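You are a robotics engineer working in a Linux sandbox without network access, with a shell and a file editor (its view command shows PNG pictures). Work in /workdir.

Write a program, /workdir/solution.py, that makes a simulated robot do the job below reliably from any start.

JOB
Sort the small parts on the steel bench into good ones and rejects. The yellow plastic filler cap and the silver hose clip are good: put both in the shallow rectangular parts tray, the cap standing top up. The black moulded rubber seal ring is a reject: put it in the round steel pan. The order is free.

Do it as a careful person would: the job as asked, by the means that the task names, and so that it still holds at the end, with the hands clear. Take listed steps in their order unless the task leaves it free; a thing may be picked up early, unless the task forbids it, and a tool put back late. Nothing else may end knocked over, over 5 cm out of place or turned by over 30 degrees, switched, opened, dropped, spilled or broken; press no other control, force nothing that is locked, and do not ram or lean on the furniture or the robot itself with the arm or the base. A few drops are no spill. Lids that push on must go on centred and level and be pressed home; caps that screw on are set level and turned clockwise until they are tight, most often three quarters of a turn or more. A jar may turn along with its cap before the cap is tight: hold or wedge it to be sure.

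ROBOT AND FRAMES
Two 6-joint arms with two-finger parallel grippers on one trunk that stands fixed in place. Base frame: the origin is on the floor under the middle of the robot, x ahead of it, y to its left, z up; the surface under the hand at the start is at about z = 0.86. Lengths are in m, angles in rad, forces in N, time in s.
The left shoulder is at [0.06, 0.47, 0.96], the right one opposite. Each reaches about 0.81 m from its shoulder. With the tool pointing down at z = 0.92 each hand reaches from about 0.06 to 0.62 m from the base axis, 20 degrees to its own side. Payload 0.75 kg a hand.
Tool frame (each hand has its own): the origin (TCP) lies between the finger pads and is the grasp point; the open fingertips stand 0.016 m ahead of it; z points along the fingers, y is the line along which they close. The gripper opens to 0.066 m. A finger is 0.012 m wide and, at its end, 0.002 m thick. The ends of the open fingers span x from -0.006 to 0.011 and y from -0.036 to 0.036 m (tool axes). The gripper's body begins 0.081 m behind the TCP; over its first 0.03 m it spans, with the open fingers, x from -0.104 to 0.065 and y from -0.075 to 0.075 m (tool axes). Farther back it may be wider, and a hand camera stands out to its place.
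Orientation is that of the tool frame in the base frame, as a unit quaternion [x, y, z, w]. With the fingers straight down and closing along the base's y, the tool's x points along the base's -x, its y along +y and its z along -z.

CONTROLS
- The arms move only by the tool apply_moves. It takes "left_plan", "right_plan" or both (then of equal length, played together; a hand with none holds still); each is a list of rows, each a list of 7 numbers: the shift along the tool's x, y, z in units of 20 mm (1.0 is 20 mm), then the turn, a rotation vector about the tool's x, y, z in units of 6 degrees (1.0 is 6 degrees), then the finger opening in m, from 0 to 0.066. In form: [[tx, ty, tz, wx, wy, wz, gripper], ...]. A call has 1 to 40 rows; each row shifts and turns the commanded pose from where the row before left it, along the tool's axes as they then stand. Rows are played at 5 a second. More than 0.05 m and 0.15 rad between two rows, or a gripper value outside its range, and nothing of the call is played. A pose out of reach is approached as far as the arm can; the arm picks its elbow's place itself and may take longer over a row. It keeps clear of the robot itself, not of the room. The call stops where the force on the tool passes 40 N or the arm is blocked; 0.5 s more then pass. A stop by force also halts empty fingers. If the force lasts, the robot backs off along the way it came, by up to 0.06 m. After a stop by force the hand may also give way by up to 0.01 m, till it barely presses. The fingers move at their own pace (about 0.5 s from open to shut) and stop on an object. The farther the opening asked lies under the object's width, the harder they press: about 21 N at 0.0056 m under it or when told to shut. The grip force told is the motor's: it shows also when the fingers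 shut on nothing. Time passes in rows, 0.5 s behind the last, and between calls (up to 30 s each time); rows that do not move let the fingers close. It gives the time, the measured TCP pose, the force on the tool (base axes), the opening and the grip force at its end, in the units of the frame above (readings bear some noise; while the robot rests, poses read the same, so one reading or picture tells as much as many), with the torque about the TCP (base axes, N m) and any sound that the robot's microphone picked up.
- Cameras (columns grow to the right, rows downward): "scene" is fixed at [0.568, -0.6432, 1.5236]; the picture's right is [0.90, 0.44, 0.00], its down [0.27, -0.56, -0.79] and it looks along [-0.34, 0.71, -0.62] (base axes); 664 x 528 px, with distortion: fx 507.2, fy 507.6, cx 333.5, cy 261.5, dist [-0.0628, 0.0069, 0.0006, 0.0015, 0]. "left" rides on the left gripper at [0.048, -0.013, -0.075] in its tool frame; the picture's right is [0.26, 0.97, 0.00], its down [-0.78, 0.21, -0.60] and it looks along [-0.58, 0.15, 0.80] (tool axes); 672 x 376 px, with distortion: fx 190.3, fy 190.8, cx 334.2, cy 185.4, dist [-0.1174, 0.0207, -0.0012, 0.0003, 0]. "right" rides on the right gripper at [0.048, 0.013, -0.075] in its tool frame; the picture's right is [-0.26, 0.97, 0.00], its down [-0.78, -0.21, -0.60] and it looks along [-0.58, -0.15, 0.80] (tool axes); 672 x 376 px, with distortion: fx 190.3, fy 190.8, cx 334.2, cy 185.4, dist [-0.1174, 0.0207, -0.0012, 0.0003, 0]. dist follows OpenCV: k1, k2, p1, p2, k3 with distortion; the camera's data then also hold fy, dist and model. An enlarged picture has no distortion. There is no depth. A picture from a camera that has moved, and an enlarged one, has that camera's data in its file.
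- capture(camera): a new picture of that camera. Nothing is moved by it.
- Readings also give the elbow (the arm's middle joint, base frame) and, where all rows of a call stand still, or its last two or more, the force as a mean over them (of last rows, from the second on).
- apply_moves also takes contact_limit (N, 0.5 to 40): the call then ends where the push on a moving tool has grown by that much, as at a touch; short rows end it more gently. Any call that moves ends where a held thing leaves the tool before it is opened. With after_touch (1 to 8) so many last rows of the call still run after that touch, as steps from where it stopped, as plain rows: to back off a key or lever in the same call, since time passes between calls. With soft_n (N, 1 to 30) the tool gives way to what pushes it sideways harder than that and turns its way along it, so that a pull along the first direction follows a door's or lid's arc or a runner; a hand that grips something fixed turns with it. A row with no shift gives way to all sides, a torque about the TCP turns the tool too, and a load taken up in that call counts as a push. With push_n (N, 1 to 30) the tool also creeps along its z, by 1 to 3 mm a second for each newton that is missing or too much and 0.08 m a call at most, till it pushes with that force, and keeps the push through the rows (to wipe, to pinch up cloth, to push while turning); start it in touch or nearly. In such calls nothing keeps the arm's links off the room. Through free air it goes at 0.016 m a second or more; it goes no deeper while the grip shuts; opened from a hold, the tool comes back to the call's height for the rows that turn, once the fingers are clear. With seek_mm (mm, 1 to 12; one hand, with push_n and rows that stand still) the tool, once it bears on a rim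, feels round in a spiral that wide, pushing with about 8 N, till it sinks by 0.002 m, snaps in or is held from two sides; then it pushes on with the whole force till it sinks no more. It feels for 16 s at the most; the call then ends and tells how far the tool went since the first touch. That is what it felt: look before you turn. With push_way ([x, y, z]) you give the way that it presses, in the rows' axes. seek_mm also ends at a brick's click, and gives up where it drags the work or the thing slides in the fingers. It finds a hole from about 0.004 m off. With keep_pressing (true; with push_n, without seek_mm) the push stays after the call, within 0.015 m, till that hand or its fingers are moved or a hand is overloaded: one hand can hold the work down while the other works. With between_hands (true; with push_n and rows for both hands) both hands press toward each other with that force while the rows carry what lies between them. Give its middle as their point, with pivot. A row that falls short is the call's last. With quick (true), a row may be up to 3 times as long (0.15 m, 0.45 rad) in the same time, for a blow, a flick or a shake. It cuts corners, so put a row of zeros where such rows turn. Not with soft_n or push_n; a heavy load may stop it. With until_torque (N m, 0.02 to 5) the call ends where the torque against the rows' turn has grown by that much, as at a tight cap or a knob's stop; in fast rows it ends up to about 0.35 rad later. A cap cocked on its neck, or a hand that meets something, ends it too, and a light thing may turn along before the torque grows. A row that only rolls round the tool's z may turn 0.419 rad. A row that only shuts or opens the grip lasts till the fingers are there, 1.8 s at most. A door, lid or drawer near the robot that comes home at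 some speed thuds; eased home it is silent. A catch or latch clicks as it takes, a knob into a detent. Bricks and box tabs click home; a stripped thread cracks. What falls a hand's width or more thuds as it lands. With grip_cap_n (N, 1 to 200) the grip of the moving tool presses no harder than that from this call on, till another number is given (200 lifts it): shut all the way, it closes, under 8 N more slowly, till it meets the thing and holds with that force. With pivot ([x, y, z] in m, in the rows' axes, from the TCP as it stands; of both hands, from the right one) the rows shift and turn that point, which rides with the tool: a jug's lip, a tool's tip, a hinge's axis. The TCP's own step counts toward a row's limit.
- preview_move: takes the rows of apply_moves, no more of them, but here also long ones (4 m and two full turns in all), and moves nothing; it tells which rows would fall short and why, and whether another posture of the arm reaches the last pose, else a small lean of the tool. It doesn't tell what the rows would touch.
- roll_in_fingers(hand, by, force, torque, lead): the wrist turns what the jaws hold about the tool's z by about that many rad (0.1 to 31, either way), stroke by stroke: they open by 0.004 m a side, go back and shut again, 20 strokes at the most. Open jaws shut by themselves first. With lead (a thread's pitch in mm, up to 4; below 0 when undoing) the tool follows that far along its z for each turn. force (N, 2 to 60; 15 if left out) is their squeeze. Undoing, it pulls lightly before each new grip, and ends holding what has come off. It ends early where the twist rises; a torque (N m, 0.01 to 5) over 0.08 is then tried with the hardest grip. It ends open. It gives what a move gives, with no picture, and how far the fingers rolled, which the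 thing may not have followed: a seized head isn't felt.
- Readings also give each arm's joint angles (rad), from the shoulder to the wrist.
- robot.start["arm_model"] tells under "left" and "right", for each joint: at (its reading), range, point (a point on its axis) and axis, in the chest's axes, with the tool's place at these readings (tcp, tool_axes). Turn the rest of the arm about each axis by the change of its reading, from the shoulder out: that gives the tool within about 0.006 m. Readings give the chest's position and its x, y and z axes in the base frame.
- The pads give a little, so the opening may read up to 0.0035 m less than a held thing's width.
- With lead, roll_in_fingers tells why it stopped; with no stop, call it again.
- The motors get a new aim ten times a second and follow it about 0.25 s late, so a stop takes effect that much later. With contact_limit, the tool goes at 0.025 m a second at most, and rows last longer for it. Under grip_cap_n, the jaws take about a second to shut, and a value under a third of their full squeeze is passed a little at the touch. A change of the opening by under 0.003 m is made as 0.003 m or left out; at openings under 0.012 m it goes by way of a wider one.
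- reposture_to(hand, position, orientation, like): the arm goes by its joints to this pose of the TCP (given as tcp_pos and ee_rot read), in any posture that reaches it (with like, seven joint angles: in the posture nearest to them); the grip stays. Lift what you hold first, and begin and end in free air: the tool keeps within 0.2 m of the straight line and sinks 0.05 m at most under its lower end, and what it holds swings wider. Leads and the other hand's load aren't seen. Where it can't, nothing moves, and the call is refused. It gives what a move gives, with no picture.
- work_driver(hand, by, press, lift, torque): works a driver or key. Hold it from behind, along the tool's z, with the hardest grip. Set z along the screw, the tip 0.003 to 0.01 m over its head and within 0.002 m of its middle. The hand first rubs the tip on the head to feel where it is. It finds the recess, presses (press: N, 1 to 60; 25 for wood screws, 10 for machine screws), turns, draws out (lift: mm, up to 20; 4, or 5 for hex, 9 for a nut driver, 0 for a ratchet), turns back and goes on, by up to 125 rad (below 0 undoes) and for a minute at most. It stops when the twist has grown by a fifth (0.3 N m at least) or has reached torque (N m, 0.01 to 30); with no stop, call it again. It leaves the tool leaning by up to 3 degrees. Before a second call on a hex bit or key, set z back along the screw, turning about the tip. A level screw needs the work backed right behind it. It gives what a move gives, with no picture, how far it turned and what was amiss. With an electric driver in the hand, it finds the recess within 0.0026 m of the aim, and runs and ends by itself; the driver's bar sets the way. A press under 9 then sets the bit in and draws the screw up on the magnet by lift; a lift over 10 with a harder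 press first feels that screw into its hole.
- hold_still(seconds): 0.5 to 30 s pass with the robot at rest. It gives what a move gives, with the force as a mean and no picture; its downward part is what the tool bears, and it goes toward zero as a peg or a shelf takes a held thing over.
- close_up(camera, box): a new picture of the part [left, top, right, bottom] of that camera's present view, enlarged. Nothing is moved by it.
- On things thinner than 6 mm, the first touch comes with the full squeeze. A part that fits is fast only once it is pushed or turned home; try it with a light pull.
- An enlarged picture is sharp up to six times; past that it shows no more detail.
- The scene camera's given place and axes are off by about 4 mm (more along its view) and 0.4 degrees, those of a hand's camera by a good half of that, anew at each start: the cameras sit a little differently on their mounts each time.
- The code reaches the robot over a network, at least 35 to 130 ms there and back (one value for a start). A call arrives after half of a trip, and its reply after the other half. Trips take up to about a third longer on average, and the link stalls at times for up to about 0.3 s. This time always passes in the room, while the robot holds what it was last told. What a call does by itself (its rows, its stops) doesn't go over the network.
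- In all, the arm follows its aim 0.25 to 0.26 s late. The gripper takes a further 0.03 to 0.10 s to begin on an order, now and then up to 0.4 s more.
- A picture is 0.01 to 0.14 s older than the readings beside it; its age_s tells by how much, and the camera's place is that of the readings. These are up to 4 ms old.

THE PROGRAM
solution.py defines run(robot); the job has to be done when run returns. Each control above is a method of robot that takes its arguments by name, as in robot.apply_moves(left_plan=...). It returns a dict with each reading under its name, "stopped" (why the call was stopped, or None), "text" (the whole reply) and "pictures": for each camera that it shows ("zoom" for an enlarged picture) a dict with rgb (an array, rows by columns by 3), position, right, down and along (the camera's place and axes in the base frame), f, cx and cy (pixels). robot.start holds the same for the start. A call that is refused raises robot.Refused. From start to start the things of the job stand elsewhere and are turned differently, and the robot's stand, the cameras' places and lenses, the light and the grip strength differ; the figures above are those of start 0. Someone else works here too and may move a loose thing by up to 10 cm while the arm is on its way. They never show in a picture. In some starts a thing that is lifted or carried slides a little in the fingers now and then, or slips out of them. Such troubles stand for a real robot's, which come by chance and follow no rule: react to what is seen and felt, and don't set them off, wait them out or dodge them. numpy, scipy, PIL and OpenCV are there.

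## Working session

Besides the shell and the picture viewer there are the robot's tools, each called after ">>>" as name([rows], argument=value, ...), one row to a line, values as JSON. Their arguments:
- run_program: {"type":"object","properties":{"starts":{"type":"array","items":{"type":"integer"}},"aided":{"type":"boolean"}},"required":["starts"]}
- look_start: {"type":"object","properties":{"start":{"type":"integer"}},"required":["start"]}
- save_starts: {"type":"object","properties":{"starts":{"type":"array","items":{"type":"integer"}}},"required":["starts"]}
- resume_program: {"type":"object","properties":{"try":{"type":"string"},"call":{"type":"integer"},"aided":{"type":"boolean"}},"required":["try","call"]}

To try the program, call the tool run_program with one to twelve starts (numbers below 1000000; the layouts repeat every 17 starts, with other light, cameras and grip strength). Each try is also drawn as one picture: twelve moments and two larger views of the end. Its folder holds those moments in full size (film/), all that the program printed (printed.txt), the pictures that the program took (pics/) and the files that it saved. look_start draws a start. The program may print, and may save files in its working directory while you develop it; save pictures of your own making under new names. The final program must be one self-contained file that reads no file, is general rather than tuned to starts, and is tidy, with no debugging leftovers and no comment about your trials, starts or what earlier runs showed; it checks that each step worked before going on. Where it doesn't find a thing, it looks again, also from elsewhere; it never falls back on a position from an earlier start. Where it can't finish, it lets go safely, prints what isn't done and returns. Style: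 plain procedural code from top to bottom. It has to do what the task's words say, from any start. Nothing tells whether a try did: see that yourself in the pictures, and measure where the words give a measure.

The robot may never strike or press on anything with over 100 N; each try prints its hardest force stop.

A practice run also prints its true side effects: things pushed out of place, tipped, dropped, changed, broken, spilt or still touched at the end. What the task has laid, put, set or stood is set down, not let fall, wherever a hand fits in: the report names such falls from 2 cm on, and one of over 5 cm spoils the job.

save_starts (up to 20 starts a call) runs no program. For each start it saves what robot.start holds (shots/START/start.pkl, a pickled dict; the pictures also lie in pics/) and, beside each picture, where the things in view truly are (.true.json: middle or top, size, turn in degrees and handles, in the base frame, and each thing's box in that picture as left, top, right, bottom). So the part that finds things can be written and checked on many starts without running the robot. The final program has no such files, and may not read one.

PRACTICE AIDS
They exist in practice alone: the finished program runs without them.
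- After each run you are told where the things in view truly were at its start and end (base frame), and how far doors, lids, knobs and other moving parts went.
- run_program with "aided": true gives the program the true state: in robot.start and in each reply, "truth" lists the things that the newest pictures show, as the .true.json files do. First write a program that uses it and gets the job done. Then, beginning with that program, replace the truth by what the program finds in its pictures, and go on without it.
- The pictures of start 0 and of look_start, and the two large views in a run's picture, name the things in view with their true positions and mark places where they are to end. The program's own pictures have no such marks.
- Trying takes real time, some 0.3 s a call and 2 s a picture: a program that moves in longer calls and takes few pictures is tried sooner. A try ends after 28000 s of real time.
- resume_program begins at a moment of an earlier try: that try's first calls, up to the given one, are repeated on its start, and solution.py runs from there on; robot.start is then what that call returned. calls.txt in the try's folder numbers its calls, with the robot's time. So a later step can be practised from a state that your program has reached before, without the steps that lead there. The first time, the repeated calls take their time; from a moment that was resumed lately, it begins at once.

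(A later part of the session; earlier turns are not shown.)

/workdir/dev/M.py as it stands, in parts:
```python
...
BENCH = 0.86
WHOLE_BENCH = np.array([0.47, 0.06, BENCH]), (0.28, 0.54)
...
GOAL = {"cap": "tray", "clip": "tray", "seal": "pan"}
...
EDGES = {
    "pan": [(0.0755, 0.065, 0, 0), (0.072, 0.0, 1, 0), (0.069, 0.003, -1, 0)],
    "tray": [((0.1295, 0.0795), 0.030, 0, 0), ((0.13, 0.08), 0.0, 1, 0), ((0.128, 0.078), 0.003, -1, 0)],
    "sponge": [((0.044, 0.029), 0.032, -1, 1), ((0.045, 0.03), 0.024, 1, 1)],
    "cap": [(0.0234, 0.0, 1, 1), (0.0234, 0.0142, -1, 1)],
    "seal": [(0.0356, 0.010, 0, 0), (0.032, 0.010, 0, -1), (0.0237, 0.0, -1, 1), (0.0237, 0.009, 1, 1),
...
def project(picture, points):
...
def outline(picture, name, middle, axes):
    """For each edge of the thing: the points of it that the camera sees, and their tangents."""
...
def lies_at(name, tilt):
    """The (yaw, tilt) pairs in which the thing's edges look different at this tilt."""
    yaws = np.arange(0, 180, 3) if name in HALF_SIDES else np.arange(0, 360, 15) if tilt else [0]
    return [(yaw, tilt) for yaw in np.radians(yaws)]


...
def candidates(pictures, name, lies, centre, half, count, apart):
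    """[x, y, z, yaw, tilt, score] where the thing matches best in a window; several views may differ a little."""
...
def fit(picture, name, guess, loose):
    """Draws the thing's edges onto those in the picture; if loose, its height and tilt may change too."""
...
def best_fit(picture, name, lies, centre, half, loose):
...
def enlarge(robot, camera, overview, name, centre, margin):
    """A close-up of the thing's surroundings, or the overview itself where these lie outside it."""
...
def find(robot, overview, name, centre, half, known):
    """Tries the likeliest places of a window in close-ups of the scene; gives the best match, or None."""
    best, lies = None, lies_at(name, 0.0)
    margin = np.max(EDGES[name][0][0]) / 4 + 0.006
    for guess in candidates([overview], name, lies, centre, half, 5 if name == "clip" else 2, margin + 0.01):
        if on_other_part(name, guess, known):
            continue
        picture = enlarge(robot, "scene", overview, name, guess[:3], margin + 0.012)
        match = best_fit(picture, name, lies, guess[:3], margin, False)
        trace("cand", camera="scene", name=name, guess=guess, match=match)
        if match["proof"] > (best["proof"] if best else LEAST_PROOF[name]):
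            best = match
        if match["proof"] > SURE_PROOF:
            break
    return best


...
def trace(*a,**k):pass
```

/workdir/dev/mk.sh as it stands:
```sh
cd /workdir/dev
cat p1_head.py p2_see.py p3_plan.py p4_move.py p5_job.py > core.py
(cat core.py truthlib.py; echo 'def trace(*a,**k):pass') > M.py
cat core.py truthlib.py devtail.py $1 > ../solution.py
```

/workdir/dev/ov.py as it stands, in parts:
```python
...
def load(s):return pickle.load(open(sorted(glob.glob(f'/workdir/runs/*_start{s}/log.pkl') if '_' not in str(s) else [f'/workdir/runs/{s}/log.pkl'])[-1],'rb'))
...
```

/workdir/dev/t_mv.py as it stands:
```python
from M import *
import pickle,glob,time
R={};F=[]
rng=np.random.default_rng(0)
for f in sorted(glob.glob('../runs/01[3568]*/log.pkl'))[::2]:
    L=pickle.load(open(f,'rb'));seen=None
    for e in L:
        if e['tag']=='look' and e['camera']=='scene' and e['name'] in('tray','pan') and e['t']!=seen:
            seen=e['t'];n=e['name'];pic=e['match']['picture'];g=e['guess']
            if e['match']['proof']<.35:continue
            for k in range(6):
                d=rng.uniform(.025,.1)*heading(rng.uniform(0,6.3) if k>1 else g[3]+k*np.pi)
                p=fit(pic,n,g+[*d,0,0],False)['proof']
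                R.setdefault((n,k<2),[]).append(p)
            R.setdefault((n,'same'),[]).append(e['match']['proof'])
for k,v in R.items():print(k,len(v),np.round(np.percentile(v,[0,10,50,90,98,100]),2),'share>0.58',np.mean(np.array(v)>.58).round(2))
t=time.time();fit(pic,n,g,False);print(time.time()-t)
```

>>> run_program(starts=[609,610,611,612,613,614,615,616,617,618], aided=true)

```text
start 609: the program ran to its end; ended at 210 s after 202 calls; force stops 0; side effects: none; picture: runs/020_start609/film.png
truly, at the start (base frame, m): oil filler cap middle [0.33, 0.07, 0.873], turned -90.0 degrees; parts tray top [0.52, 0.07, 0.863], turned -90.0 degrees; 36 mm hose clip middle [0.388, -0.087, 0.866], turned -111.0 degrees; 72 mm oil seal middle [0.355, 0.193, 0.865], turned 81.0 degrees; drip pan middle [0.359, 0.459, 0.893], turned 155.0 degrees; combination spanner middle [0.53, 0.409, 0.864], turned -96.0 degrees; parts tray middle [0.52, 0.07, 0.875], turned -90.0 degrees; fitting bench bushes drawer middle [0.342, 0.16, 0.721], slid to 0.0 (shut 0.0, open 0.288); wrench socket middle [0.65, 0.33, 0.879], turned -90.0 degrees
truly, at the end (base frame, m): oil filler cap middle [0.514, 0.126, 0.876], turned -30.0 degrees; parts tray top [0.52, 0.07, 0.863], turned -90.0 degrees; 36 mm hose clip middle [0.531, 0.026, 0.869], turned -93.0 degrees; 72 mm oil seal middle [0.359, 0.448, 0.869], turned 146.0 degrees; drip pan middle [0.359, 0.462, 0.893], turned 156.0 degrees; combination spanner middle [0.53, 0.409, 0.864], turned -96.0 degrees; 62 mm ball bearing middle [0.59, 0.55, 0.869], turned -90.0 degrees
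truly, parts that move: fitting bench bushes drawer slides from 0 (shut) to 288 (open) mm: 0 at the start, 0 to 0 on the way, 0 at the end; fitting bench springs drawer slides from 0 (shut) to 288 (open) mm: 0 at the start, 0 to 0 on the way, 0 at the end; valve spring retainer slides from 0 (shut) to 18 (open) mm: -0 at the start, -0 to -0 on the way, -0 at the end
Done: the cap and the clip are in the tray, the seal is in the pan.

start 610: the program ran to its end; ended at 142 s after 155 calls; force stops 0; side effects: none; picture: runs/020_start610/film.png
truly, at the start (base frame, m): oil filler cap middle [0.33, -0.18, 0.873], turned -90.0 degrees; parts tray top [0.52, -0.18, 0.863], turned -90.0 degrees; 36 mm hose clip middle [0.395, -0.154, 0.866], turned 111.0 degrees; 72 mm oil seal middle [0.311, -0.092, 0.865], turned -48.0 degrees; drip pan middle [0.342, 0.232, 0.893], turned -165.0 degrees; parts tray middle [0.52, -0.18, 0.875], turned -90.0 degrees; combination spanner middle [0.53, 0.159, 0.864], turned -96.0 degrees; sponge middle [0.52, -0.35, 0.876]; fitting bench bushes drawer middle [0.342, -0.09, 0.721], slid to 0.0 (shut 0.0, open 0.288); wrench socket middle [0.65, 0.08, 0.879], turned -90.0 degrees
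truly, at the end (base frame, m): oil filler cap middle [0.524, -0.228, 0.876], turned -118.0 degrees; parts tray top [0.521, -0.185, 0.863], turned -90.0 degrees; 36 mm hose clip middle [0.507, -0.134, 0.869], turned 105.0 degrees; 72 mm oil seal middle [0.363, 0.244, 0.869], turned 24.0 degrees; drip pan middle [0.342, 0.235, 0.893], turned -165.0 degrees; sponge middle [0.52, -0.35, 0.876]
truly, parts that move: fitting bench bushes drawer slides from 0 (shut) to 288 (open) mm: 0 at the start, 0 to 0 on the way, 0 at the end; fitting bench sockets drawer slides from 0 (shut) to 288 (open) mm: 0 at the start, 0 to 0 on the way, 0 at the end; valve spring retainer slides from 0 (shut) to 18 (open) mm: -0 at the start, -0 to -0 on the way, -0 at the end
Done: the cap and the clip are in the tray, the seal is in the pan.

start 611: the program ran to its end; ended at 154 s after 160 calls; force stops 0; side effects: none; picture: runs/020_start611/film.png
truly, at the start (base frame, m): oil filler cap middle [0.33, -0.08, 0.873], turned -90.0 degrees; parts tray top [0.52, -0.08, 0.863], turned -90.0 degrees; 36 mm hose clip middle [0.352, -0.238, 0.866], turned 27.0 degrees; 72 mm oil seal middle [0.346, 0.016, 0.865], turned -27.0 degrees; drip pan middle [0.339, 0.286, 0.893], turned -36.0 degrees; parts tray middle [0.52, -0.08, 0.875], turned -90.0 degrees; sponge middle [0.52, -0.25, 0.876]; combination spanner middle [0.53, 0.259, 0.864], turned -96.0 degrees; fitting bench bushes drawer middle [0.342, 0.01, 0.721], slid to 0.0 (shut 0.0, open 0.288)
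truly, at the end (base frame, m): oil filler cap middle [0.531, -0.073, 0.876], turned -92.0 degrees; parts tray top [0.518, -0.082, 0.863], turned -90.0 degrees; 36 mm hose clip middle [0.514, -0.128, 0.869], turned 9.0 degrees; 72 mm oil seal middle [0.34, 0.267, 0.869], turned 0.0 degrees; drip pan middle [0.34, 0.289, 0.893], turned -35.0 degrees; 62 mm ball bearing middle [0.59, 0.4, 0.869], turned -90.0 degrees
truly, parts that move: fitting bench bushes drawer slides from 0 (shut) to 288 (open) mm: 0 at the start, 0 to 0 on the way, 0 at the end; fitting bench sockets drawer slides from 0 (shut) to 288 (open) mm: 0 at the start, 0 to 0 on the way, 0 at the end; fitting bench springs drawer slides from 0 (shut) to 288 (open) mm: 0 at the start, 0 to 0 on the way, 0 at the end; valve spring retainer slides from 0 (shut) to 18 (open) mm: -0 at the start, -0 to -0 on the way, -0 at the end
Done: the cap and the clip are in the tray, the seal is in the pan.

start 612: the program ran to its end; ended at 175 s after 171 calls; force stops 0; side effects: none; picture: runs/020_start612/film.png
truly, at the start (base frame, m): oil filler cap middle [0.33, -0.08, 0.873], turned -90.0 degrees; parts tray top [0.52, -0.08, 0.863], turned -90.0 degrees; 36 mm hose clip middle [0.357, -0.238, 0.866], turned -155.0 degrees; 72 mm oil seal middle [0.356, 0.036, 0.865], turned -140.0 degrees; drip pan middle [0.323, 0.208, 0.893], turned -180.0 degrees; sponge middle [0.52, -0.25, 0.876]; parts tray middle [0.52, -0.08, 0.875], turned -90.0 degrees; combination spanner middle [0.53, 0.259, 0.864], turned -96.0 degrees; fitting bench bushes drawer middle [0.342, 0.01, 0.721], slid to 0.0 (shut 0.0, open 0.288)
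truly, at the end (base frame, m): oil filler cap middle [0.538, -0.07, 0.876], turned -109.0 degrees; parts tray top [0.522, -0.079, 0.863], turned -90.0 degrees; 36 mm hose clip middle [0.503, -0.127, 0.869], turned -174.0 degrees; 72 mm oil seal middle [0.346, 0.209, 0.869], turned -171.0 degrees; drip pan middle [0.325, 0.209, 0.893], turned -180.0 degrees; 62 mm ball bearing middle [0.59, 0.4, 0.869], turned -90.0 degrees
truly, parts that move: fitting bench bushes drawer slides from 0 (shut) to 288 (open) mm: 0 at the start, 0 to 0 on the way, 0 at the end; fitting bench sockets drawer slides from 0 (shut) to 288 (open) mm: 0 at the start, 0 to 0 on the way, 0 at the end; fitting bench springs drawer slides from 0 (shut) to 288 (open) mm: 0 at the start, 0 to 0 on the way, 0 at the end; valve spring retainer slides from 0 (shut) to 18 (open) mm: -0 at the start, -0 to -0 on the way, -0 at the end
Done: the cap and the clip are in the tray, the seal is in the pan.

start 613: the program ran to its end; ended at 162 s after 162 calls; force stops 0; side effects: none; picture: runs/020_start613/film.png
truly, at the start (base frame, m): oil filler cap middle [0.38, 0.02, 0.873], turned -90.0 degrees; parts tray top [0.57, 0.02, 0.863], turned -90.0 degrees; 36 mm hose clip middle [0.412, -0.137, 0.866], turned -10.0 degrees; 72 mm oil seal middle [0.387, 0.108, 0.865], turned 177.0 degrees; drip pan middle [0.393, 0.297, 0.893], turned -74.0 degrees; parts tray middle [0.57, 0.02, 0.875], turned -90.0 degrees; sponge middle [0.57, -0.15, 0.876]; combination spanner middle [0.58, 0.359, 0.864], turned -96.0 degrees; fitting bench bushes drawer middle [0.392, 0.11, 0.721], slid to 0.0 (shut 0.0, open 0.288)
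truly, at the end (base frame, m): oil filler cap middle [0.559, 0.085, 0.876], turned -30.0 degrees; parts tray top [0.568, 0.023, 0.863], turned -90.0 degrees; 36 mm hose clip middle [0.591, -0.014, 0.869], turned 32.0 degrees; 72 mm oil seal middle [0.421, 0.35, 0.869], turned -151.0 degrees; drip pan middle [0.42, 0.365, 0.893], turned -74.0 degrees
truly, parts that move: fitting bench bushes drawer slides from 0 (shut) to 288 (open) mm: 0 at the start, 0 to 0 on the way, 0 at the end; fitting bench springs drawer slides from 0 (shut) to 288 (open) mm: 0 at the start, 0 to 0 on the way, 0 at the end; valve spring retainer slides from 0 (shut) to 18 (open) mm: -0 at the start, -0 to -0 on the way, -0 at the end
Done: the cap and the clip are in the tray, the seal is in the pan.

start 614: the program ran to its end; ended at 161 s after 175 calls; force stops 0; side effects: none; picture: runs/020_start614/film.png
truly, at the start (base frame, m): oil filler cap middle [0.38, 0.12, 0.873], turned -90.0 degrees; parts tray top [0.57, 0.12, 0.863], turned -90.0 degrees; 36 mm hose clip middle [0.392, -0.059, 0.866], turned 108.0 degrees; 72 mm oil seal middle [0.332, 0.206, 0.865], turned -142.0 degrees; drip pan middle [0.409, 0.472, 0.893], turned -69.0 degrees; combination spanner middle [0.58, 0.459, 0.864], turned -96.0 degrees
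truly, at the end (base frame, m): oil filler cap middle [0.562, 0.176, 0.876], turned -24.0 degrees; parts tray top [0.571, 0.122, 0.863], turned -90.0 degrees; 36 mm hose clip middle [0.589, 0.114, 0.869], turned 118.0 degrees; 72 mm oil seal middle [0.414, 0.497, 0.869], turned -100.0 degrees; drip pan middle [0.406, 0.476, 0.893], turned -69.0 degrees; combination spanner middle [0.58, 0.459, 0.864], turned -96.0 degrees
truly, parts that move: fitting bench bushes drawer slides from 0 (shut) to 288 (open) mm: 0 at the start, 0 to 0 on the way, 0 at the end; fitting bench springs drawer slides from 0 (shut) to 288 (open) mm: 0 at the start, 0 to 0 on the way, 0 at the end; valve spring retainer slides from 0 (shut) to 18 (open) mm: -0 at the start, -0 to -0 on the way, -0 at the end
Done: the cap and the clip are in the tray, the seal is in the pan.

start 615: the program ran to its end; ended at 149 s after 153 calls; force stops 0; side effects: none; picture: runs/020_start615/film.png
truly, at the start (base frame, m): oil filler cap middle [0.33, -0.18, 0.873], turned -90.0 degrees; parts tray top [0.52, -0.18, 0.863], turned -90.0 degrees; 36 mm hose clip middle [0.262, -0.186, 0.866], turned 66.0 degrees; 72 mm oil seal middle [0.296, -0.076, 0.865], turned -162.0 degrees; drip pan middle [0.342, 0.138, 0.893], turned -162.0 degrees; sponge middle [0.52, -0.35, 0.876]; parts tray middle [0.52, -0.18, 0.875], turned -90.0 degrees; 62 mm ball bearing middle [0.59, 0.3, 0.869], turned -90.0 degrees; piston middle [0.69, 0.44, 0.894], turned -90.0 degrees; valve tappet middle [0.68, 0.6, 0.884], turned -90.0 degrees; plain rocker bush middle [0.64, 0.67, 0.874], turned -90.0 degrees; valve spring retainer middle [0.69, 0.26, 0.899], slid to -0.0 (shut 0.0, open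 0.018); combination spanner middle [0.53, 0.159, 0.864], turned -96.0 degrees; valve spring middle [0.69, 0.26, 0.874], turned -90.0 degrees
truly, at the end (base frame, m): oil filler cap middle [0.5, -0.152, 0.876], turned -116.0 degrees; parts tray top [0.519, -0.184, 0.863], turned -90.0 degrees; 36 mm hose clip middle [0.522, -0.235, 0.869], turned 61.0 degrees; 72 mm oil seal middle [0.344, 0.121, 0.869], turned -163.0 degrees; drip pan middle [0.339, 0.144, 0.893], turned -161.0 degrees; sponge middle [0.52, -0.35, 0.876]
truly, parts that move: valve spring retainer slides from 0 (shut) to 18 (open) mm: -0 at the start, -0 to -0 on the way, -0 at the end
Done: the cap and the clip are in the tray, the seal is in the pan.

start 616: the program ran to its end; ended at 154 s after 156 calls; force stops 0; side effects: none; picture: runs/020_start616/film.png
truly, at the start (base frame, m): oil filler cap middle [0.43, -0.03, 0.873], turned -90.0 degrees; parts tray top [0.62, -0.03, 0.863], turned -90.0 degrees; 36 mm hose clip middle [0.448, -0.162, 0.866], turned -158.0 degrees; 72 mm oil seal middle [0.401, 0.071, 0.865], turned -150.0 degrees; drip pan middle [0.45, 0.279, 0.893], turned 88.0 degrees; combination spanner middle [0.63, 0.309, 0.864], turned -96.0 degrees; parts tray middle [0.62, -0.03, 0.875], turned -90.0 degrees
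truly, at the end (base frame, m): oil filler cap middle [0.651, -0.059, 0.876], turned -89.0 degrees; parts tray top [0.619, -0.035, 0.863], turned -90.0 degrees; 36 mm hose clip middle [0.601, -0.105, 0.869], turned 171.0 degrees; 72 mm oil seal middle [0.449, 0.255, 0.869], turned -129.0 degrees; drip pan middle [0.447, 0.276, 0.893], turned 88.0 degrees
truly, parts that move: fitting bench bushes drawer slides from 0 (shut) to 288 (open) mm: 0 at the start, 0 to 0 on the way, 0 at the end; fitting bench springs drawer slides from 0 (shut) to 288 (open) mm: 0 at the start, 0 to 0 on the way, 0 at the end; valve spring retainer slides from 0 (shut) to 18 (open) mm: -0 at the start, -0 to -0 on the way, -0 at the end; fitting bench sockets drawer slides from 0 (shut) to 288 (open) mm: 0 at the start, 0 to 0 on the way, 0 at the end
Done: the cap and the clip are in the tray, the seal is in the pan.

start 617: the program ran to its end; ended at 162 s after 177 calls; force stops 0; side effects: none; picture: runs/020_start617/film.png
truly, at the start (base frame, m): oil filler cap middle [0.38, 0.07, 0.873], turned -90.0 degrees; parts tray top [0.57, 0.07, 0.863], turned -90.0 degrees; 36 mm hose clip middle [0.36, -0.068, 0.866], turned 71.0 degrees; 72 mm oil seal middle [0.326, 0.199, 0.865], turned 97.0 degrees; drip pan middle [0.433, 0.476, 0.893], turned 111.0 degrees; combination spanner middle [0.58, 0.409, 0.864], turned -96.0 degrees; parts tray middle [0.57, 0.07, 0.875], turned -90.0 degrees; fitting bench bushes drawer middle [0.392, 0.16, 0.721], slid to 0.0 (shut 0.0, open 0.288); wrench socket middle [0.7, 0.33, 0.879], turned -90.0 degrees
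truly, at the end (base frame, m): oil filler cap middle [0.561, 0.126, 0.876], turned -27.0 degrees; parts tray top [0.57, 0.067, 0.863], turned -90.0 degrees; 36 mm hose clip middle [0.594, 0.07, 0.869], turned 123.0 degrees; 72 mm oil seal middle [0.433, 0.455, 0.869], turned 123.0 degrees; drip pan middle [0.433, 0.474, 0.893], turned 111.0 degrees; combination spanner middle [0.58, 0.409, 0.864], turned -96.0 degrees
truly, parts that move: fitting bench bushes drawer slides from 0 (shut) to 288 (open) mm: 0 at the start, 0 to 0 on the way, 0 at the end; fitting bench springs drawer slides from 0 (shut) to 288 (open) mm: 0 at the start, 0 to 0 on the way, 0 at the end; valve spring retainer slides from 0 (shut) to 18 (open) mm: -0 at the start, -0 to -0 on the way, -0 at the end
Done: the cap and the clip are in the tray, the seal is in the pan.

start 618: the program ran to its end; ended at 163 s after 171 calls; force stops 0; side effects: none; picture: runs/020_start618/film.png
truly, at the start (base frame, m): oil filler cap middle [0.33, -0.18, 0.873], turned -90.0 degrees; parts tray top [0.52, -0.18, 0.863], turned -90.0 degrees; 36 mm hose clip middle [0.389, -0.314, 0.866], turned 156.0 degrees; 72 mm oil seal middle [0.353, -0.073, 0.865], turned 61.0 degrees; drip pan middle [0.34, 0.214, 0.893], turned -58.0 degrees; parts tray middle [0.52, -0.18, 0.875], turned -90.0 degrees; combination spanner middle [0.53, 0.159, 0.864], turned -96.0 degrees; sponge middle [0.52, -0.35, 0.876]; fitting bench bushes drawer middle [0.342, -0.09, 0.721], slid to 0.0 (shut 0.0, open 0.288); wrench socket middle [0.65, 0.08, 0.879], turned -90.0 degrees
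truly, at the end (base frame, m): oil filler cap middle [0.5, -0.148, 0.876], turned -140.0 degrees; parts tray top [0.518, -0.175, 0.863], turned -91.0 degrees; 36 mm hose clip middle [0.516, -0.234, 0.869], turned -112.0 degrees; 72 mm oil seal middle [0.368, 0.23, 0.869], turned 123.0 degrees; drip pan middle [0.34, 0.215, 0.893], turned -58.0 degrees; sponge middle [0.52, -0.35, 0.876]
truly, parts that move: fitting bench bushes drawer slides from 0 (shut) to 288 (open) mm: 0 at the start, 0 to 0 on the way, 0 at the end; fitting bench sockets drawer slides from 0 (shut) to 288 (open) mm: 0 at the start, 0 to 0 on the way, 0 at the end; valve spring retainer slides from 0 (shut) to 18 (open) mm: -0 at the start, -0 to -0 on the way, -0 at the end
Done: the cap and the clip are in the tray, the seal is in the pan.
```

```bash
cd /workdir; python dev/rep.py 020 | sed -E 's/(ex-?0\.[0-9]+ ){6,}/ex.. /g; s/RIB [^]]*\][^]]*\]//g' | cut -c1-200
```

```text
020_start609 
    @3.5 cap->tray l10 c0.6 .96 .96 T-0.1 G45.1 s.76 S4.7,45.1 .96 
    @52.4 seal->pan l0 c0.9 .76 .13 N 
    @73.0 seal->pan l0 c1.0 .73 .67 T-0.5 G11.4 s.75 S1.6,11.2 .97 
    @120.6 clip->tray l35 c3.0 .93 .90 T3.5 G43.8 [LOST t145.9 +3s z0.913] FFalse 
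    @156.3 clip->tray l30 c3.3 .93 .88 T3.6 G34.9 s.76 S5.0,34.7 .68
020_start610 
    @5.9 cap->tray r0 c0.0 .97(5,-16,-1) .96 T4.2 G45.7 s.66 S3.2,45.7 .97 
    @48.7 clip->tray r10 c1.2 .94 .94 T4.6 G41.7 s.71 S3.9,41.7 .92 
    @90.7 seal->pan l15 c2.2 .79 .73 T-0.2 G8.7 s.63 S1.9,8.7 .90
020_start611 
    @6.2 clip->tray r10 c0.3 .94 .92 T-0.4 G32.2 s.76 S0.2,32.2 .96 
    @52.4 cap->tray r20 c0.9 .95 .95 T-0.7 G45.9 s.66 S-0.7,45.9 .71 
    @99.2 seal->pan l5 c0.9 .74 .75 T-1.8 G11.2 s.58 S0.5,11.2 .92
020_start612 
    @6.0 clip->tray r10 c0.3 .89 .90 T3.5 G32.5 s.76 S3.3,32.5 .91 
    @52.2 seal->pan l5 c0.9 .74 .16 N 
    @75.9 seal->pan l5 c1.0 .78 .70 T1.1 G11.8 s.78 S2.3,11.8 .89 
    @123.7 cap->tray r25 c1.1 .95 .95 T1.7 G45.6 s.77 S6.0,45.3 .77
020_start613 
    @6.0 seal->pan l0 c0.9 .84 .69 T-0.5 G8.4 s.17 s.69(23,72,0) S1.4,8.4 .91 
    @55.9 cap->tray l25 c2.4 .94 .94 T-0.5 G46.0 s.82 S-0.3,45.2 .61 
    @106.6 clip->tray r35 c3.7 .93 .66 T3.4 G32.3 s.78 S5.9,32.3 .89
020_start614 
    @3.1 cap->tray l10 c0.5 .94(25,6,3) N 
    @18.3 cap->tray l15 c0.8 .94 .95 T-0.8 G46.7 s.85 S5.1,46.2 .92 
    @63.6 seal->pan l0 c0.9 .82(15,5,8) .69 T-3.6 G12.1 s.77 S-0.9,11.7 .89 
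    @109.3 clip->tray l35 c2.2 .88 .82 T-0.8 G32.6 s.79 S-3.8,32.5 .71
020_start615 
    @4.0 cap->tray r5 c0.1 .97 .96 T2.6 G45.6 s.69 S2.2,45.6 .98 
    @51.7 clip->tray r0 c0.2 .88 .92 T3.7 G32.4 s.63 S11.6,32.4 .92 SURVEY[][('tray', '27', '9')] 
    @97.6 seal->pan l10 c1.7 .69 .75 T5.6 G9.2 s.57 s.59 S8.4,8.4 .91 SURVEY[][('tray', '27', '8')]
020_start616 
    @6.0 seal->pan l0 c0.9 .83 .69 T1.2 G11.1 s.80 S2.5,11.1 .91 
    @53.4 clip->tray r30 c4.1 .89 .89 T2.6 G32.4 s.78 S3.6,32.4 .70 
    @98.7 cap->tray r45 c4.5 .92 .93 T1.8 G46.5 s.56 s.76 S1.0,46.5 .67
020_start617 
    @3.5 seal->pan l0 c0.9 .80 .17 N 
    @23.6 seal->pan l0 c0.9 .87 .70 T-0.7 G11.1 s.70 S-0.0,10.5 .91 
    @67.5 cap->tray l20 c1.5 .95 .95 T1.7 G45.8 s.73 S-2.0,45.6 .89 
    @110.9 clip->tray l35 c2.9 .89 .87 T1.8 G32.5 s.72 S-0.6,32.3 .72
020_start618 
    @6.0 cap->tray r0 c0.0 .97 .97 T4.6 G46.1 s.62 S4.3,46.1 .97 
    @47.1 clip->tray r0 c0.3 .91 .23 N 
    @66.5 clip->tray r0 c0.7 .93 .85 T3.2 G32.4 s.73 S4.2,32.4 .91 
    @110.8 seal->pan l15 c2.4 .57 .75 T-0.5 G11.9 s.68 S1.4,11.9 .89
```

```bash
cd /workdir/dev; cat > t_lost.py <<'E'
import glob,re,collections
C=collections.Counter();Lo=[]
for f in sorted(glob.glob('../runs/0*/trace.txt')):
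    job=None;key=None
    for l in open(f):
        w=l.split()
        if len(w)>2 and w[1]=='JOB':job=w;key=None
        if len(w)>2 and w[1]=='GRIP':
            g=float(w[2][4:]);n=job[2].split('-')[0]
            key=n+('_wide' if n=='clip' and g>38 else '');C[key]+=1;tg=float(w[0][1:])
        if 'left the tool' in l and key:Lo.append((f.split('/')[2],key,g,'lean',job[5],round(float(w[0])-tg,1)));key=None
print(C);[print(x) for x in Lo]
E
python t_lost.py; cat > t_tr.py <<'E'
from M import *
import pickle,glob,sys
from PIL import Image,ImageDraw
ims=[]
for f in sorted(glob.glob('../runs/0[12][35-90]*/log.pkl')):
    if f<'../runs/013':continue
    L=pickle.load(open(f,'rb'));c=[]
    for e in L:
        if e['tag']=='cand' and e['name']=='tray':c.append(e)
        if e['tag']=='survey':
            if 'tray' in e['things'] and 'tray' in e['T']:
                err=(e['things']['tray']-0)[:2]-e['T']['tray'][:2];ref=e['things']['pan'][:2]-e['T']['pan'][:2]
                if np.linalg.norm(err-ref)>0.014:
                    print(f.split('/')[2],e['t'],np.round(err*1000),np.round(ref*1000),[(round(x['match']['proof'],2),np.round((x['match']['thing'][:2]-e['T']['tray'][:2])*1000).tolist(),np.round((x['guess'][:2]-e['T']['tray'][:2])*1000).tolist()) for x in c])
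                    m=max(c,key=lambda x:x['match']['proof'])['match'];p=m['picture'];im=Image.fromarray(p['rgb']);d=ImageDraw.Draw(im)
                    for pts,_ in outline(p,'tray',m['middle'],m['axes']):
                        for u,v in project(p,pts):d.ellipse((u-1.5,v-1.5,u+1.5,v+1.5),fill='red')
                    im.thumbnail((660,500));ims.append(im)
            c=[]
o=Image.new('RGB',(1320,500))
for i,im in enumerate([ims[0],ims[-1]]):o.paste(im,(i*660,0))
o.save('/tmp/a.png')
E
python t_tr.py
```

```text
Counter({'cap': 156, 'seal': 130, 'clip': 104, 'clip_wide': 20})
('007_start200', 'seal', 8.4, 'lean', '0', 6.4)
('007_start200', 'cap', 45.9, 'lean', '20', 5.7)
('007_start211', 'seal', 8.6, 'lean', '5', 15.7)
('007_start211', 'clip', 32.6, 'lean', '30', 2.5)
('008_start204', 'cap', 45.6, 'lean', '20', 6.1)
('012_start305', 'cap', 46.0, 'lean', '5', 3.0)
('013_start406', 'seal', 8.3, 'lean', '15', 6.5)
('016_start500', 'seal', 8.3, 'lean', '0', 3.9)
('016_start503', 'clip_wide', 42.2, 'lean', '35', 2.1)
('016_start503', 'clip_wide', 42.0, 'lean', '35', 4.4)
('016_start504', 'clip', 34.3, 'lean', '25', 5.1)
('016_start506', 'cap', 46.5, 'lean', '30', 3.2)
('017_start518', 'clip', 32.9, 'lean', '25', 2.1)
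('017_start518', 'cap', 46.9, 'lean', '35', 6.4)
('018_start523', 'clip', 34.6, 'lean', '10', 2.2)
('019_start603', 'clip', 32.2, 'lean', '25', 6.2)
('020_start609', 'clip_wide', 43.8, 'lean', '35', 3.4)
016_start504 302.9 [ 5. 28.] [ 2. 11.] [(np.float32(0.59), [5.0, 28.0], [-0.0, 8.0]), (np.float32(0.55), [163.0, -4.0], [161.0, 17.0])]
016_start505 319.4 [-5. -9.] [-6.  9.] [(np.float32(0.73), [-5.0, -9.0], [-8.0, 5.0]), (np.float32(0.3), [151.0, 17.0], [153.0, 10.0])]
016_start505 337.8 [-5. -8.] [-6.  9.] [(np.float32(0.75), [-5.0, -8.0], [-8.0, 5.0]), (np.float32(0.34), [151.0, 17.0], [153.0, 10.0])]
016_start505 387.7 [-5. -8.] [-6.  9.] [(np.float32(0.75), [-5.0, -8.0], [-8.0, 5.0]), (np.float32(0.3), [151.0, 19.0], [150.0, 10.0])]
016_start505 442.0 [-5. -8.] [-6.  8.] [(np.float32(0.76), [-5.0, -8.0], [-8.0, 5.0])]
018_start520 6.0 [29. -4.] [ 4. -3.] [(np.float32(0.68), [29.0, -4.0], [1.0, -4.0]), (np.float32(0.64), [29.0, -4.0], [50.0, -1.0])]
018_start527 6.3 [17.  4.] [ 1. -0.] [(np.float32(0.57), [17.0, 4.0], [-1.0, -1.0]), (np.float32(0.38), [-0.0, -69.0], [-4.0, -67.0])]
018_start527 38.2 [17.  4.] [ 1. -0.] [(np.float32(0.57), [17.0, 4.0], [-4.0, -1.0]), (np.float32(0.54), [2.0, 4.0], [39.0, 22.0])]
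018_start527 82.8 [17.  4.] [ 1. -0.] [(np.float32(0.53), [17.0, 4.0], [-1.0, -1.0]), (np.float32(0.49), [17.0, 11.0], [-1.0, 48.0])]
018_start527 115.3 [17. 11.] [ 1. -0.] [(np.float32(0.53), [-0.0, 1.0], [-1.0, -1.0]), (np.float32(0.53), [17.0, 11.0], [-1.0, 48.0])]
018_start527 165.1 [17.  4.] [ 1. -0.] [(np.float32(0.56), [17.0, 4.0], [-1.0, -1.0]), (np.float32(0.42), [-0.0, -113.0], [-4.0, -110.0])]
018_start527 213.0 [17.  4.] [1. 0.] [(np.float32(0.56), [17.0, 4.0], [-1.0, -1.0]), (np.float32(0.42), [-0.0, -113.0], [-4.0, -110.0])]
020_start615 97.6 [27.  9.] [12.  5.] [(np.float32(0.61), [27.0, 9.0], [9.0, 8.0]), (np.float32(0.16), [-134.0, 320.0], [-158.0, 327.0])]
020_start615 143.0 [27.  8.] [12.  5.] [(np.float32(0.61), [10.0, 9.0], [6.0, 8.0]), (np.float32(0.63), [27.0, 8.0], [55.0, 14.0])]
```

View /tmp/a.png

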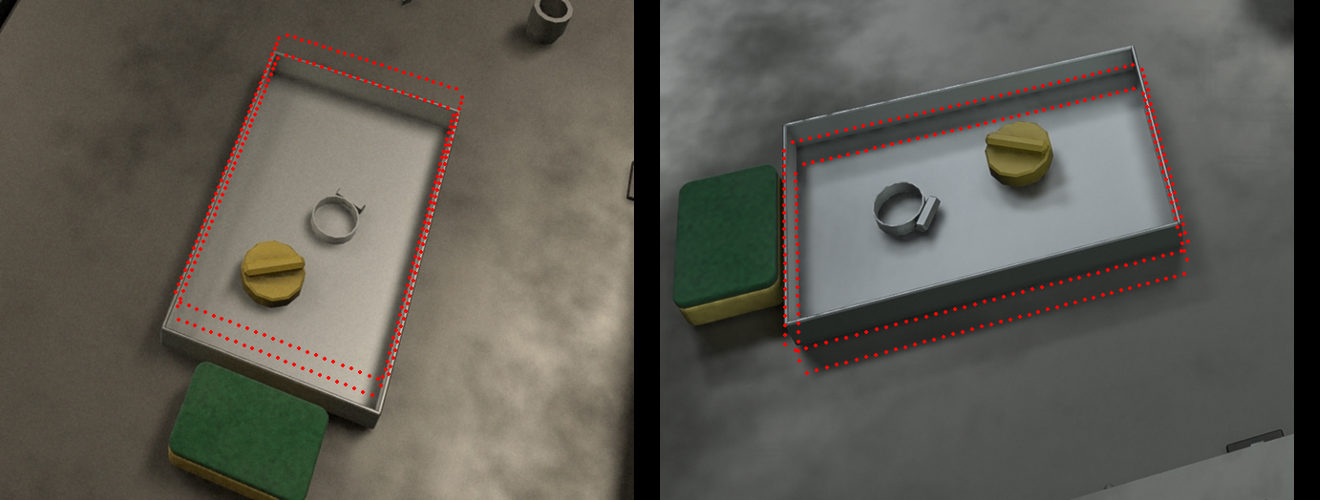

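```bash
cd /workdir/dev; cat > t_tr2.py <<'E'
from M import *
import pickle,glob,sys
R={}
for f in sorted(glob.glob('../runs/0[12]*/log.pkl')):
    if f<'../runs/013' or '/014' in f:continue
    L=pickle.load(open(f,'rb'));cap=None;k=0
    for e in L:
        if e['tag']=='capture':cap=e
        if e['tag']=='survey':
            k+=1
            if k not in(1,3):continue
            T=cap['T'];ref=np.median([e['things'][n][:2]-T[n][:2] for n in('pan','cap','clip','seal') if n in T and n in e['things']],0)
            for n in('tray','pan'):
                if n not in T:continue
                ov=cap['pic'];lies=lies_at(n,0.0);margin=np.max(EDGES[n][0][0])/4+0.006
                g=candidates([ov],n,lies,T[n][:3]*[1,1,0]+[0,0,BENCH],(.12,.12),2,margin+.01)
                ms=[best_fit(ov,n,lies,x[:3],margin,False) for x in g[:1]]
                m=max(ms,key=lambda m:m['proof']);d=fit(ov,n,g[0],False)
                E=lambda t:np.linalg.norm(t[:2]-T[n][:2]-ref)*1000
                R.setdefault(n,[]).append([E(e['things'][n]),E(m['thing']),E(d['thing']),m['proof']*100,d['proof']*100])
                if max(R[n][-1][:3])>10:print(f.split('/')[2],k,n,np.round(R[n][-1]),flush=True)
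for n,v in R.items():print(n,len(v),'closeup, overview best_fit, overview direct, proofs');print(np.round(np.percentile(v,[0,50,90,100],axis=0)))
E
time python t_tr2.py
```

```text
013_start405 1 tray [ 1.  3. 15. 88. 56.]
013_start405 3 tray [ 1.  4. 14. 87. 53.]
016_start503 3 tray [ 1. 12.  7. 73. 52.]
016_start508 3 tray [ 1.  2. 18. 74. 67.]
017_start514 1 tray [ 2.  1. 12. 72. 54.]
017_start514 3 tray [ 2.  1. 12. 75. 55.]
018_start520 1 tray [26.  3.  3. 79. 79.]
018_start526 3 tray [ 3. 17.  4. 68. 65.]
018_start527 1 tray [16.  0.  0. 84. 84.]
018_start527 3 tray [16.  0.  0. 81. 81.]
020_start615 3 tray [18.  1.  7. 80. 47.]
tray 143 closeup, overview best_fit, overview direct, proofs
[[ 0.  0.  0. 58. 47.]
 [ 2.  2.  2. 85. 84.]
 [ 4.  3.  4. 91. 91.]
 [26. 17. 18. 95. 95.]]
pan 146 closeup, overview best_fit, overview direct, proofs
[[ 0.  0.  0. 63. 56.]
 [ 2.  2.  2. 83. 82.]
 [ 4.  5.  5. 91. 91.]
 [ 9.  8.  7. 94. 93.]]
real	2m27.145s
user	2m24.242s
sys	0m1.812s
```

```bash
cd /workdir/dev; cat > t_tr3.py <<'E'
from M import *
import pickle,glob,sys
R=[]
for f in sorted(glob.glob('../runs/0[12]*/log.pkl')):
    if f<'../runs/013' or '/014' in f:continue
    L=pickle.load(open(f,'rb'));cap=None;k=0;c=[]
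    for e in L:
        if e['tag']=='capture':cap=e;c=[]
        if e['tag']=='cand' and e['name']=='tray':c.append(e)
        if e['tag']=='survey':
            k+=1
            if k>4 or not c or 'tray' not in cap['T']:continue
            T=cap['T'];ref=np.median([e['things'][n][:2]-T[n][:2] for n in('pan','cap','clip','seal') if n in T and n in e['things']],0)
            n='tray';ov=cap['pic'];lies=lies_at(n,0.0);margin=np.max(EDGES[n][0][0])/4+0.006
            z=max((x['match'] for x in c),key=lambda m:m['proof'])
            o=max((best_fit(ov,n,lies,x['guess'][:3],margin,False) for x in c),key=lambda m:m['proof'])
            zo=fit(ov,n,z['thing'],False);oz=fit(z['picture'],n,o['thing'],False)
            E=lambda m:np.linalg.norm(m['thing'][:2]-T[n][:2]-ref)*1000
            R.append([E(z),E(o),E(z if z['proof']>o['proof'] else o),E(zo if zo['proof']>o['proof'] else o)])
            if max(R[-1])>8:print(f.split('/')[2],k,np.round(R[-1]),'zoom %.2f (in ov %.2f)  ov %.2f (in zoom %.2f)'%(z['proof'],zo['proof'],o['proof'],oz['proof']),flush=True)
print(len(R));print(np.round(np.percentile(R,[50,90,99,100],axis=0)))
E
time python t_tr3.py
```

```text
013_start405 1 [ 1. 31.  1.  3.] zoom 0.78 (in ov 0.89)  ov 0.67 (in zoom 0.40)
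013_start405 4 [ 1. 31.  1.  4.] zoom 0.80 (in ov 0.89)  ov 0.66 (in zoom 0.43)
016_start502 1 [ 2. 16.  2. 16.] zoom 0.68 (in ov 0.58)  ov 0.63 (in zoom 0.68)
016_start502 2 [ 2. 16.  2. 16.] zoom 0.68 (in ov 0.57)  ov 0.65 (in zoom 0.64)
016_start505 2 [8. 5. 5. 5.] zoom 0.62 (in ov 0.86)  ov 0.86 (in zoom 0.78)
016_start505 3 [8. 5. 5. 5.] zoom 0.62 (in ov 0.87)  ov 0.86 (in zoom 0.77)
016_start505 4 [8. 5. 5. 5.] zoom 0.60 (in ov 0.87)  ov 0.86 (in zoom 0.78)
016_start507 3 [ 3. 16. 16.  1.] zoom 0.51 (in ov 0.74)  ov 0.63 (in zoom 0.38)
016_start507 4 [ 3. 16. 16.  1.] zoom 0.63 (in ov 0.71)  ov 0.63 (in zoom 0.40)
018_start520 1 [26.  3.  3.  3.] zoom 0.68 (in ov 0.61)  ov 0.81 (in zoom 0.66)
018_start526 2 [ 3. 16. 16.  4.] zoom 0.62 (in ov 0.67)  ov 0.67 (in zoom 0.55)
018_start526 3 [ 3. 17. 17. 17.] zoom 0.61 (in ov 0.66)  ov 0.70 (in zoom 0.56)
018_start526 4 [ 4. 17. 17. 17.] zoom 0.63 (in ov 0.65)  ov 0.67 (in zoom 0.55)
018_start527 1 [16.  0.  0.  0.] zoom 0.57 (in ov 0.64)  ov 0.83 (in zoom 0.56)
018_start527 2 [16.  0.  0.  0.] zoom 0.57 (in ov 0.63)  ov 0.81 (in zoom 0.54)
018_start527 3 [16.  0.  0.  0.] zoom 0.53 (in ov 0.69)  ov 0.81 (in zoom 0.57)
018_start527 4 [19.  1.  1.  1.] zoom 0.53 (in ov 0.56)  ov 0.82 (in zoom 0.57)
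020_start615 3 [18.  1.  1.  1.] zoom 0.61 (in ov 0.59)  ov 0.82 (in zoom 0.64)
020_start615 4 [17.  2.  2.  2.] zoom 0.63 (in ov 0.59)  ov 0.79 (in zoom 0.69)
020_start616 3 [9. 3. 3. 3.] zoom 0.61 (in ov 0.76)  ov 0.91 (in zoom 0.84)
289
[[ 2.  2.  2.  2.]
 [ 4.  4.  4.  4.]
 [18. 17. 16. 16.]
 [26. 31. 17. 17.]]
real	4m6.644s
user	3m58.852s
sys	0m2.425s
```

```bash
cd /workdir/dev; cat > t_tr4.py <<'E'
from M import *
import M,pickle,glob,sys,os
if not os.path.exists('/tmp/tray.pkl'):
  D=[]
  for f in sorted(glob.glob('../runs/0[12]*/log.pkl')):
    if f<'../runs/013' or '/014' in f:continue
    L=pickle.load(open(f,'rb'));cap=None;k=0;c=[]
    for e in L:
        if e['tag']=='capture':cap=e;c=[]
        if e['tag']=='cand' and e['name']=='tray':c.append(e)
        if e['tag']=='survey':
            k+=1
            hard=f.split('/')[2][-3:] in('405','502','504','505','507','520','526','527','615','616')
            if (k not in(1,4) and not hard) or k>8 or not c or 'tray' not in cap['T']:continue
            T=cap['T'];ref=np.median([e['things'][n][:2]-T[n][:2] for n in('pan','cap','clip','seal') if n in T and n in e['things']],0)
            D.append((f.split('/')[2],k,T['tray'][:2]+ref,cap['pic'],[(x['guess'],x['match']['picture']) for x in c]))
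  pickle.dump(D,open('/tmp/tray.pkl','wb'));sys.exit()
D=pickle.load(open('/tmp/tray.pkl','rb'))
V={'a':[((0.1295, 0.0795), 0.030, 0, 0), ((0.13, 0.08), 0.0, 1, 0), ((0.128, 0.078), 0.003, -1, 0),((0.129, 0.079), 0.030, 1, 1)],
   'b':[((0.1295, 0.0795), 0.030, 0, 0), ((0.13, 0.08), 0.0, 1, 0), ((0.128, 0.078), 0.003, -1, 1),((0.129, 0.079), 0.030, 1, 1)],
   'c':[((0.1295, 0.0795), 0.030, 0, 0), ((0.13, 0.08), 0.0, 1, 0), ((0.128, 0.078), 0.003, -1, 0),((0.129, 0.079), 0.030, 1, 1),((0.128, 0.078), 0.030, -1, -1)]}
if sys.argv[1] in V:EDGES['tray']=V[sys.argv[1]]
R=[];n='tray';lies=lies_at(n,0.0);margin=np.max(EDGES[n][0][0])/4+0.006
for run,k,true,ov,c in D:
    z=max((best_fit(p,n,lies,g[:3],margin,False) for g,p in c),key=lambda m:m['proof'])
    o=max((best_fit(ov,n,lies,g[:3],margin,False) for g,p in c),key=lambda m:m['proof'])
    E=lambda m:np.linalg.norm(m['thing'][:2]-true)*1000
    R.append([E(z),E(o),E(max(z,o,key=lambda m:m['proof'])),z['proof']*100,o['proof']*100])
    if max(R[-1][:2])>9:print(sys.argv[1],run,k,np.round(R[-1]),flush=True)
print(sys.argv[1],len(R),(np.array(R)[:,:3]>9).sum(0));print(np.round(np.percentile(R,[0,50,90,100],axis=0)))
E
python t_tr4.py; export OMP_NUM_THREADS=1; (python t_tr4.py a > /tmp/a.txt &  python t_tr4.py c > /tmp/c.txt; wait); cat /tmp/a.txt /tmp/c.txt
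```

```text
a 016_start504 8 [15.  4.  4. 60. 85.]
a 016_start505 1 [14.  4.  4. 74. 87.]
a 016_start505 3 [15.  5.  5. 72. 86.]
a 018_start527 1 [16.  1.  1. 54. 76.]
a 018_start527 5 [16.  0.  0. 52. 75.]
a 018_start527 6 [17.  0.  0. 54. 74.]
a 183 [6 0 0]
[[ 0.  0.  0. 46. 62.]
 [ 2.  2.  2. 73. 86.]
 [ 4.  4.  4. 87. 93.]
 [17.  6.  6. 93. 95.]]
c 018_start527 1 [16.  0.  0. 46. 84.]
c 018_start527 4 [16.  1.  1. 49. 82.]
c 183 [2 0 0]
[[ 0.  0.  0. 45. 62.]
 [ 2.  2.  2. 76. 84.]
 [ 4.  4.  4. 89. 91.]
 [16.  5.  5. 94. 96.]]
```

```bash
cd /workdir/dev; python - <<'E'
p=open('p1_head.py').read()
p=p.replace('''    "tray": [((0.1295, 0.0795), 0.030, 0, 0), ((0.13, 0.08), 0.0, 1, 0), ((0.128, 0.078), 0.003, -1, 0)],
''','''    "tray": [((0.1295, 0.0795), 0.030, 0, 0), ((0.13, 0.08), 0.0, 1, 0), ((0.128, 0.078), 0.003, -1, 0),
             ((0.129, 0.079), 0.030, 1, 1), ((0.128, 0.078), 0.030, -1, -1)],
''')
open('p1_head.py','w').write(p)
p=open('p2_see.py').read()
p=p.replace('''    """Tries the likeliest places of a window in close-ups of the scene; gives the best match, or None."""''','''    """Tries the likeliest places of a window of the scene, for parts in close-ups; gives the best match, or None."""''')
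p=p.replace('''        picture = enlarge(robot, "scene", overview, name, guess[:3], margin + 0.012)
''','''        picture = enlarge(robot, "scene", overview, name, guess[:3], margin + 0.012) if name in GOAL else overview
''')
open('p2_see.py','w').write(p)
E
sh mk.sh; cat > t_big.py <<'E'
from M import *
import pickle,glob,sys
R={}
fs=[f for f in sorted(glob.glob('../runs/0[012]*/log.pkl')) if f>'../runs/008' and '/014' not in f and '/012' not in f]
for f in fs[int(sys.argv[1])::2]:
    L=pickle.load(open(f,'rb'));cap=None;k=0
    for e in L:
        if e['tag']=='capture':cap=e
        if e['tag']=='survey' and cap and 'pic' in cap:
            k+=1
            if k not in(1,4):continue
            T=cap['T'];ref=np.median([e['things'][n][:2]-T[n][:2] for n in('pan','cap','clip','seal') if n in T and n in e['things']],0)
            for n in('tray','pan','sponge'):
                m=find(None,cap['pic'],n,*WHOLE_BENCH,{})
                true=T[n][:2] if n in T else T['tray'][:2]+[0,-.17] if n=='sponge' and 'tray' in T else None
                if true is None:continue
                err=np.linalg.norm(m['thing'][:2]-true-ref)*1000 if m else 999
                R.setdefault(n,[]).append([err,m['proof']*100 if m else 0])
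                if err>11:print(f.split('/')[2],k,n,np.round(R[n][-1]),'before',np.round((e['things'][n][:2]-true-ref)*1000) if n in e['things'] else None,flush=True)
for n,v in R.items():print(n,len(v),np.round(np.percentile(v,[0,5,50,90,100],axis=0)).T.tolist())
E
export OMP_NUM_THREADS=1; (python t_big.py 0 > /tmp/a.txt &  python t_big.py 1 > /tmp/c.txt; wait); cat /tmp/a.txt /tmp/c.txt; sed -i "s/01\[3568\]\*/0[12][35680]*/; s/for f in sorted(glob.glob(\(.*\)))\[::2\]:/for f in [f for f in sorted(glob.glob(\1)) if f>'..\/runs\/013'][::2]:/; s/R.setdefault((n,'same'),\[\]).append(e\['match'\]\['proof'\])/R.setdefault((n,'same'),[]).append(fit(pic,n,g,False)['proof'])/" t_mv.py; python t_mv.py
```

```text
008_start209 4 sponge [999   0] before [-3.  6.]
013_start404 1 sponge [999   0] before None
013_start404 4 sponge [999   0] before None
013_start408 1 sponge [999   0] before [-2.  6.]
016_start504 1 sponge [999   0] before [6. 1.]
016_start504 4 sponge [999   0] before [-1. -1.]
016_start506 1 sponge [999   0] before [-2.  2.]
017_start512 1 sponge [999   0] before [-4.  3.]
017_start518 1 sponge [17. 59.] before [ 6. -5.]
018_start522 1 sponge [999   0] before [1. 2.]
018_start522 4 sponge [999   0] before [1. 2.]
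018_start524 1 sponge [999   0] before [-2.  2.]
018_start524 4 sponge [999   0] before [-2.  2.]
019_start606 1 sponge [999   0] before [-4.  4.]
019_start606 4 sponge [999   0] before [3. 5.]
020_start612 1 sponge [999   0] before [-5.  2.]
tray 85 [[1.0, 1.0, 2.0, 4.0, 5.0], [62.0, 74.0, 86.0, 91.0, 96.0]]
pan 87 [[0.0, 1.0, 2.0, 5.0, 7.0], [66.0, 71.0, 85.0, 92.0, 94.0]]
sponge 85 [[1.0, 1.0, 5.0, 999.0, 999.0], [0.0, 0.0, 75.0, 90.0, 100.0]]
008_start205 1 sponge [999   0] before None
008_start205 4 sponge [999   0] before None
008_start213 1 sponge [999   0] before [-2. -4.]
008_start213 4 sponge [999   0] before [-2. -6.]
008_start215 4 sponge [999   0] before [-4. -3.]
010_start14 1 sponge [999   0] before [2. 1.]
010_start9 1 sponge [999   0] before None
013_start407 1 sponge [999   0] before [-2.  5.]
013_start407 4 sponge [999   0] before [-1.  6.]
013_start411 1 sponge [999   0] before [-2. -2.]
013_start411 4 sponge [999   0] before [-2. -1.]
015_start1007 1 sponge [999   0] before None
015_start1007 4 sponge [999   0] before None
015_start412 1 sponge [999   0] before [-0. -5.]
015_start412 4 sponge [999   0] before [-1. -5.]
015_start420 1 sponge [999   0] before [-4. -4.]
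015_start420 4 sponge [999   0] before [-4. -3.]
017_start511 1 sponge [999   0] before [-2. -2.]
017_start511 4 sponge [999   0] before [-1. -3.]
017_start515 1 sponge [999   0] before [-3.  3.]
017_start515 4 sponge [999   0] before [-3.  3.]
018_start521 1 sponge [999   0] before [-3.  3.]
018_start521 4 sponge [999   0] before [-3.  3.]
018_start525 1 sponge [999   0] before [-4. -3.]
018_start525 4 sponge [999   0] before [-3. -2.]
019_start607 1 sponge [999   0] before [ 2. -4.]
019_start607 4 sponge [999   0] before [ 1. -4.]
020_start613 4 sponge [999   0] before [2. 4.]
tray 85 [[0.0, 0.0, 2.0, 3.0, 5.0], [69.0, 74.0, 86.0, 92.0, 94.0]]
pan 86 [[0.0, 1.0, 2.0, 4.0, 8.0], [66.0, 69.0, 82.0, 91.0, 93.0]]
sponge 85 [[0.0, 1.0, 4.0, 999.0, 999.0], [0.0, 0.0, 57.0, 90.0, 100.0]]
('tray', True) 114 [0.26 0.33 0.45 0.54 0.59 0.64] share>0.58 0.04
('tray', False) 228 [0.04 0.12 0.2  0.42 0.56 0.6 ] share>0.58 0.01
('tray', 'same') 57 [0.6  0.66 0.75 0.81 0.83 0.86] share>0.58 1.0
('pan', True) 58 [0.1  0.16 0.23 0.33 0.35 0.4 ] share>0.58 0.0
('pan', False) 116 [0.04 0.14 0.23 0.33 0.35 0.39] share>0.58 0.0
('pan', 'same') 29 [0.54 0.57 0.7  0.78 0.8  0.8 ] share>0.58 0.86
0.07134723663330078
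```

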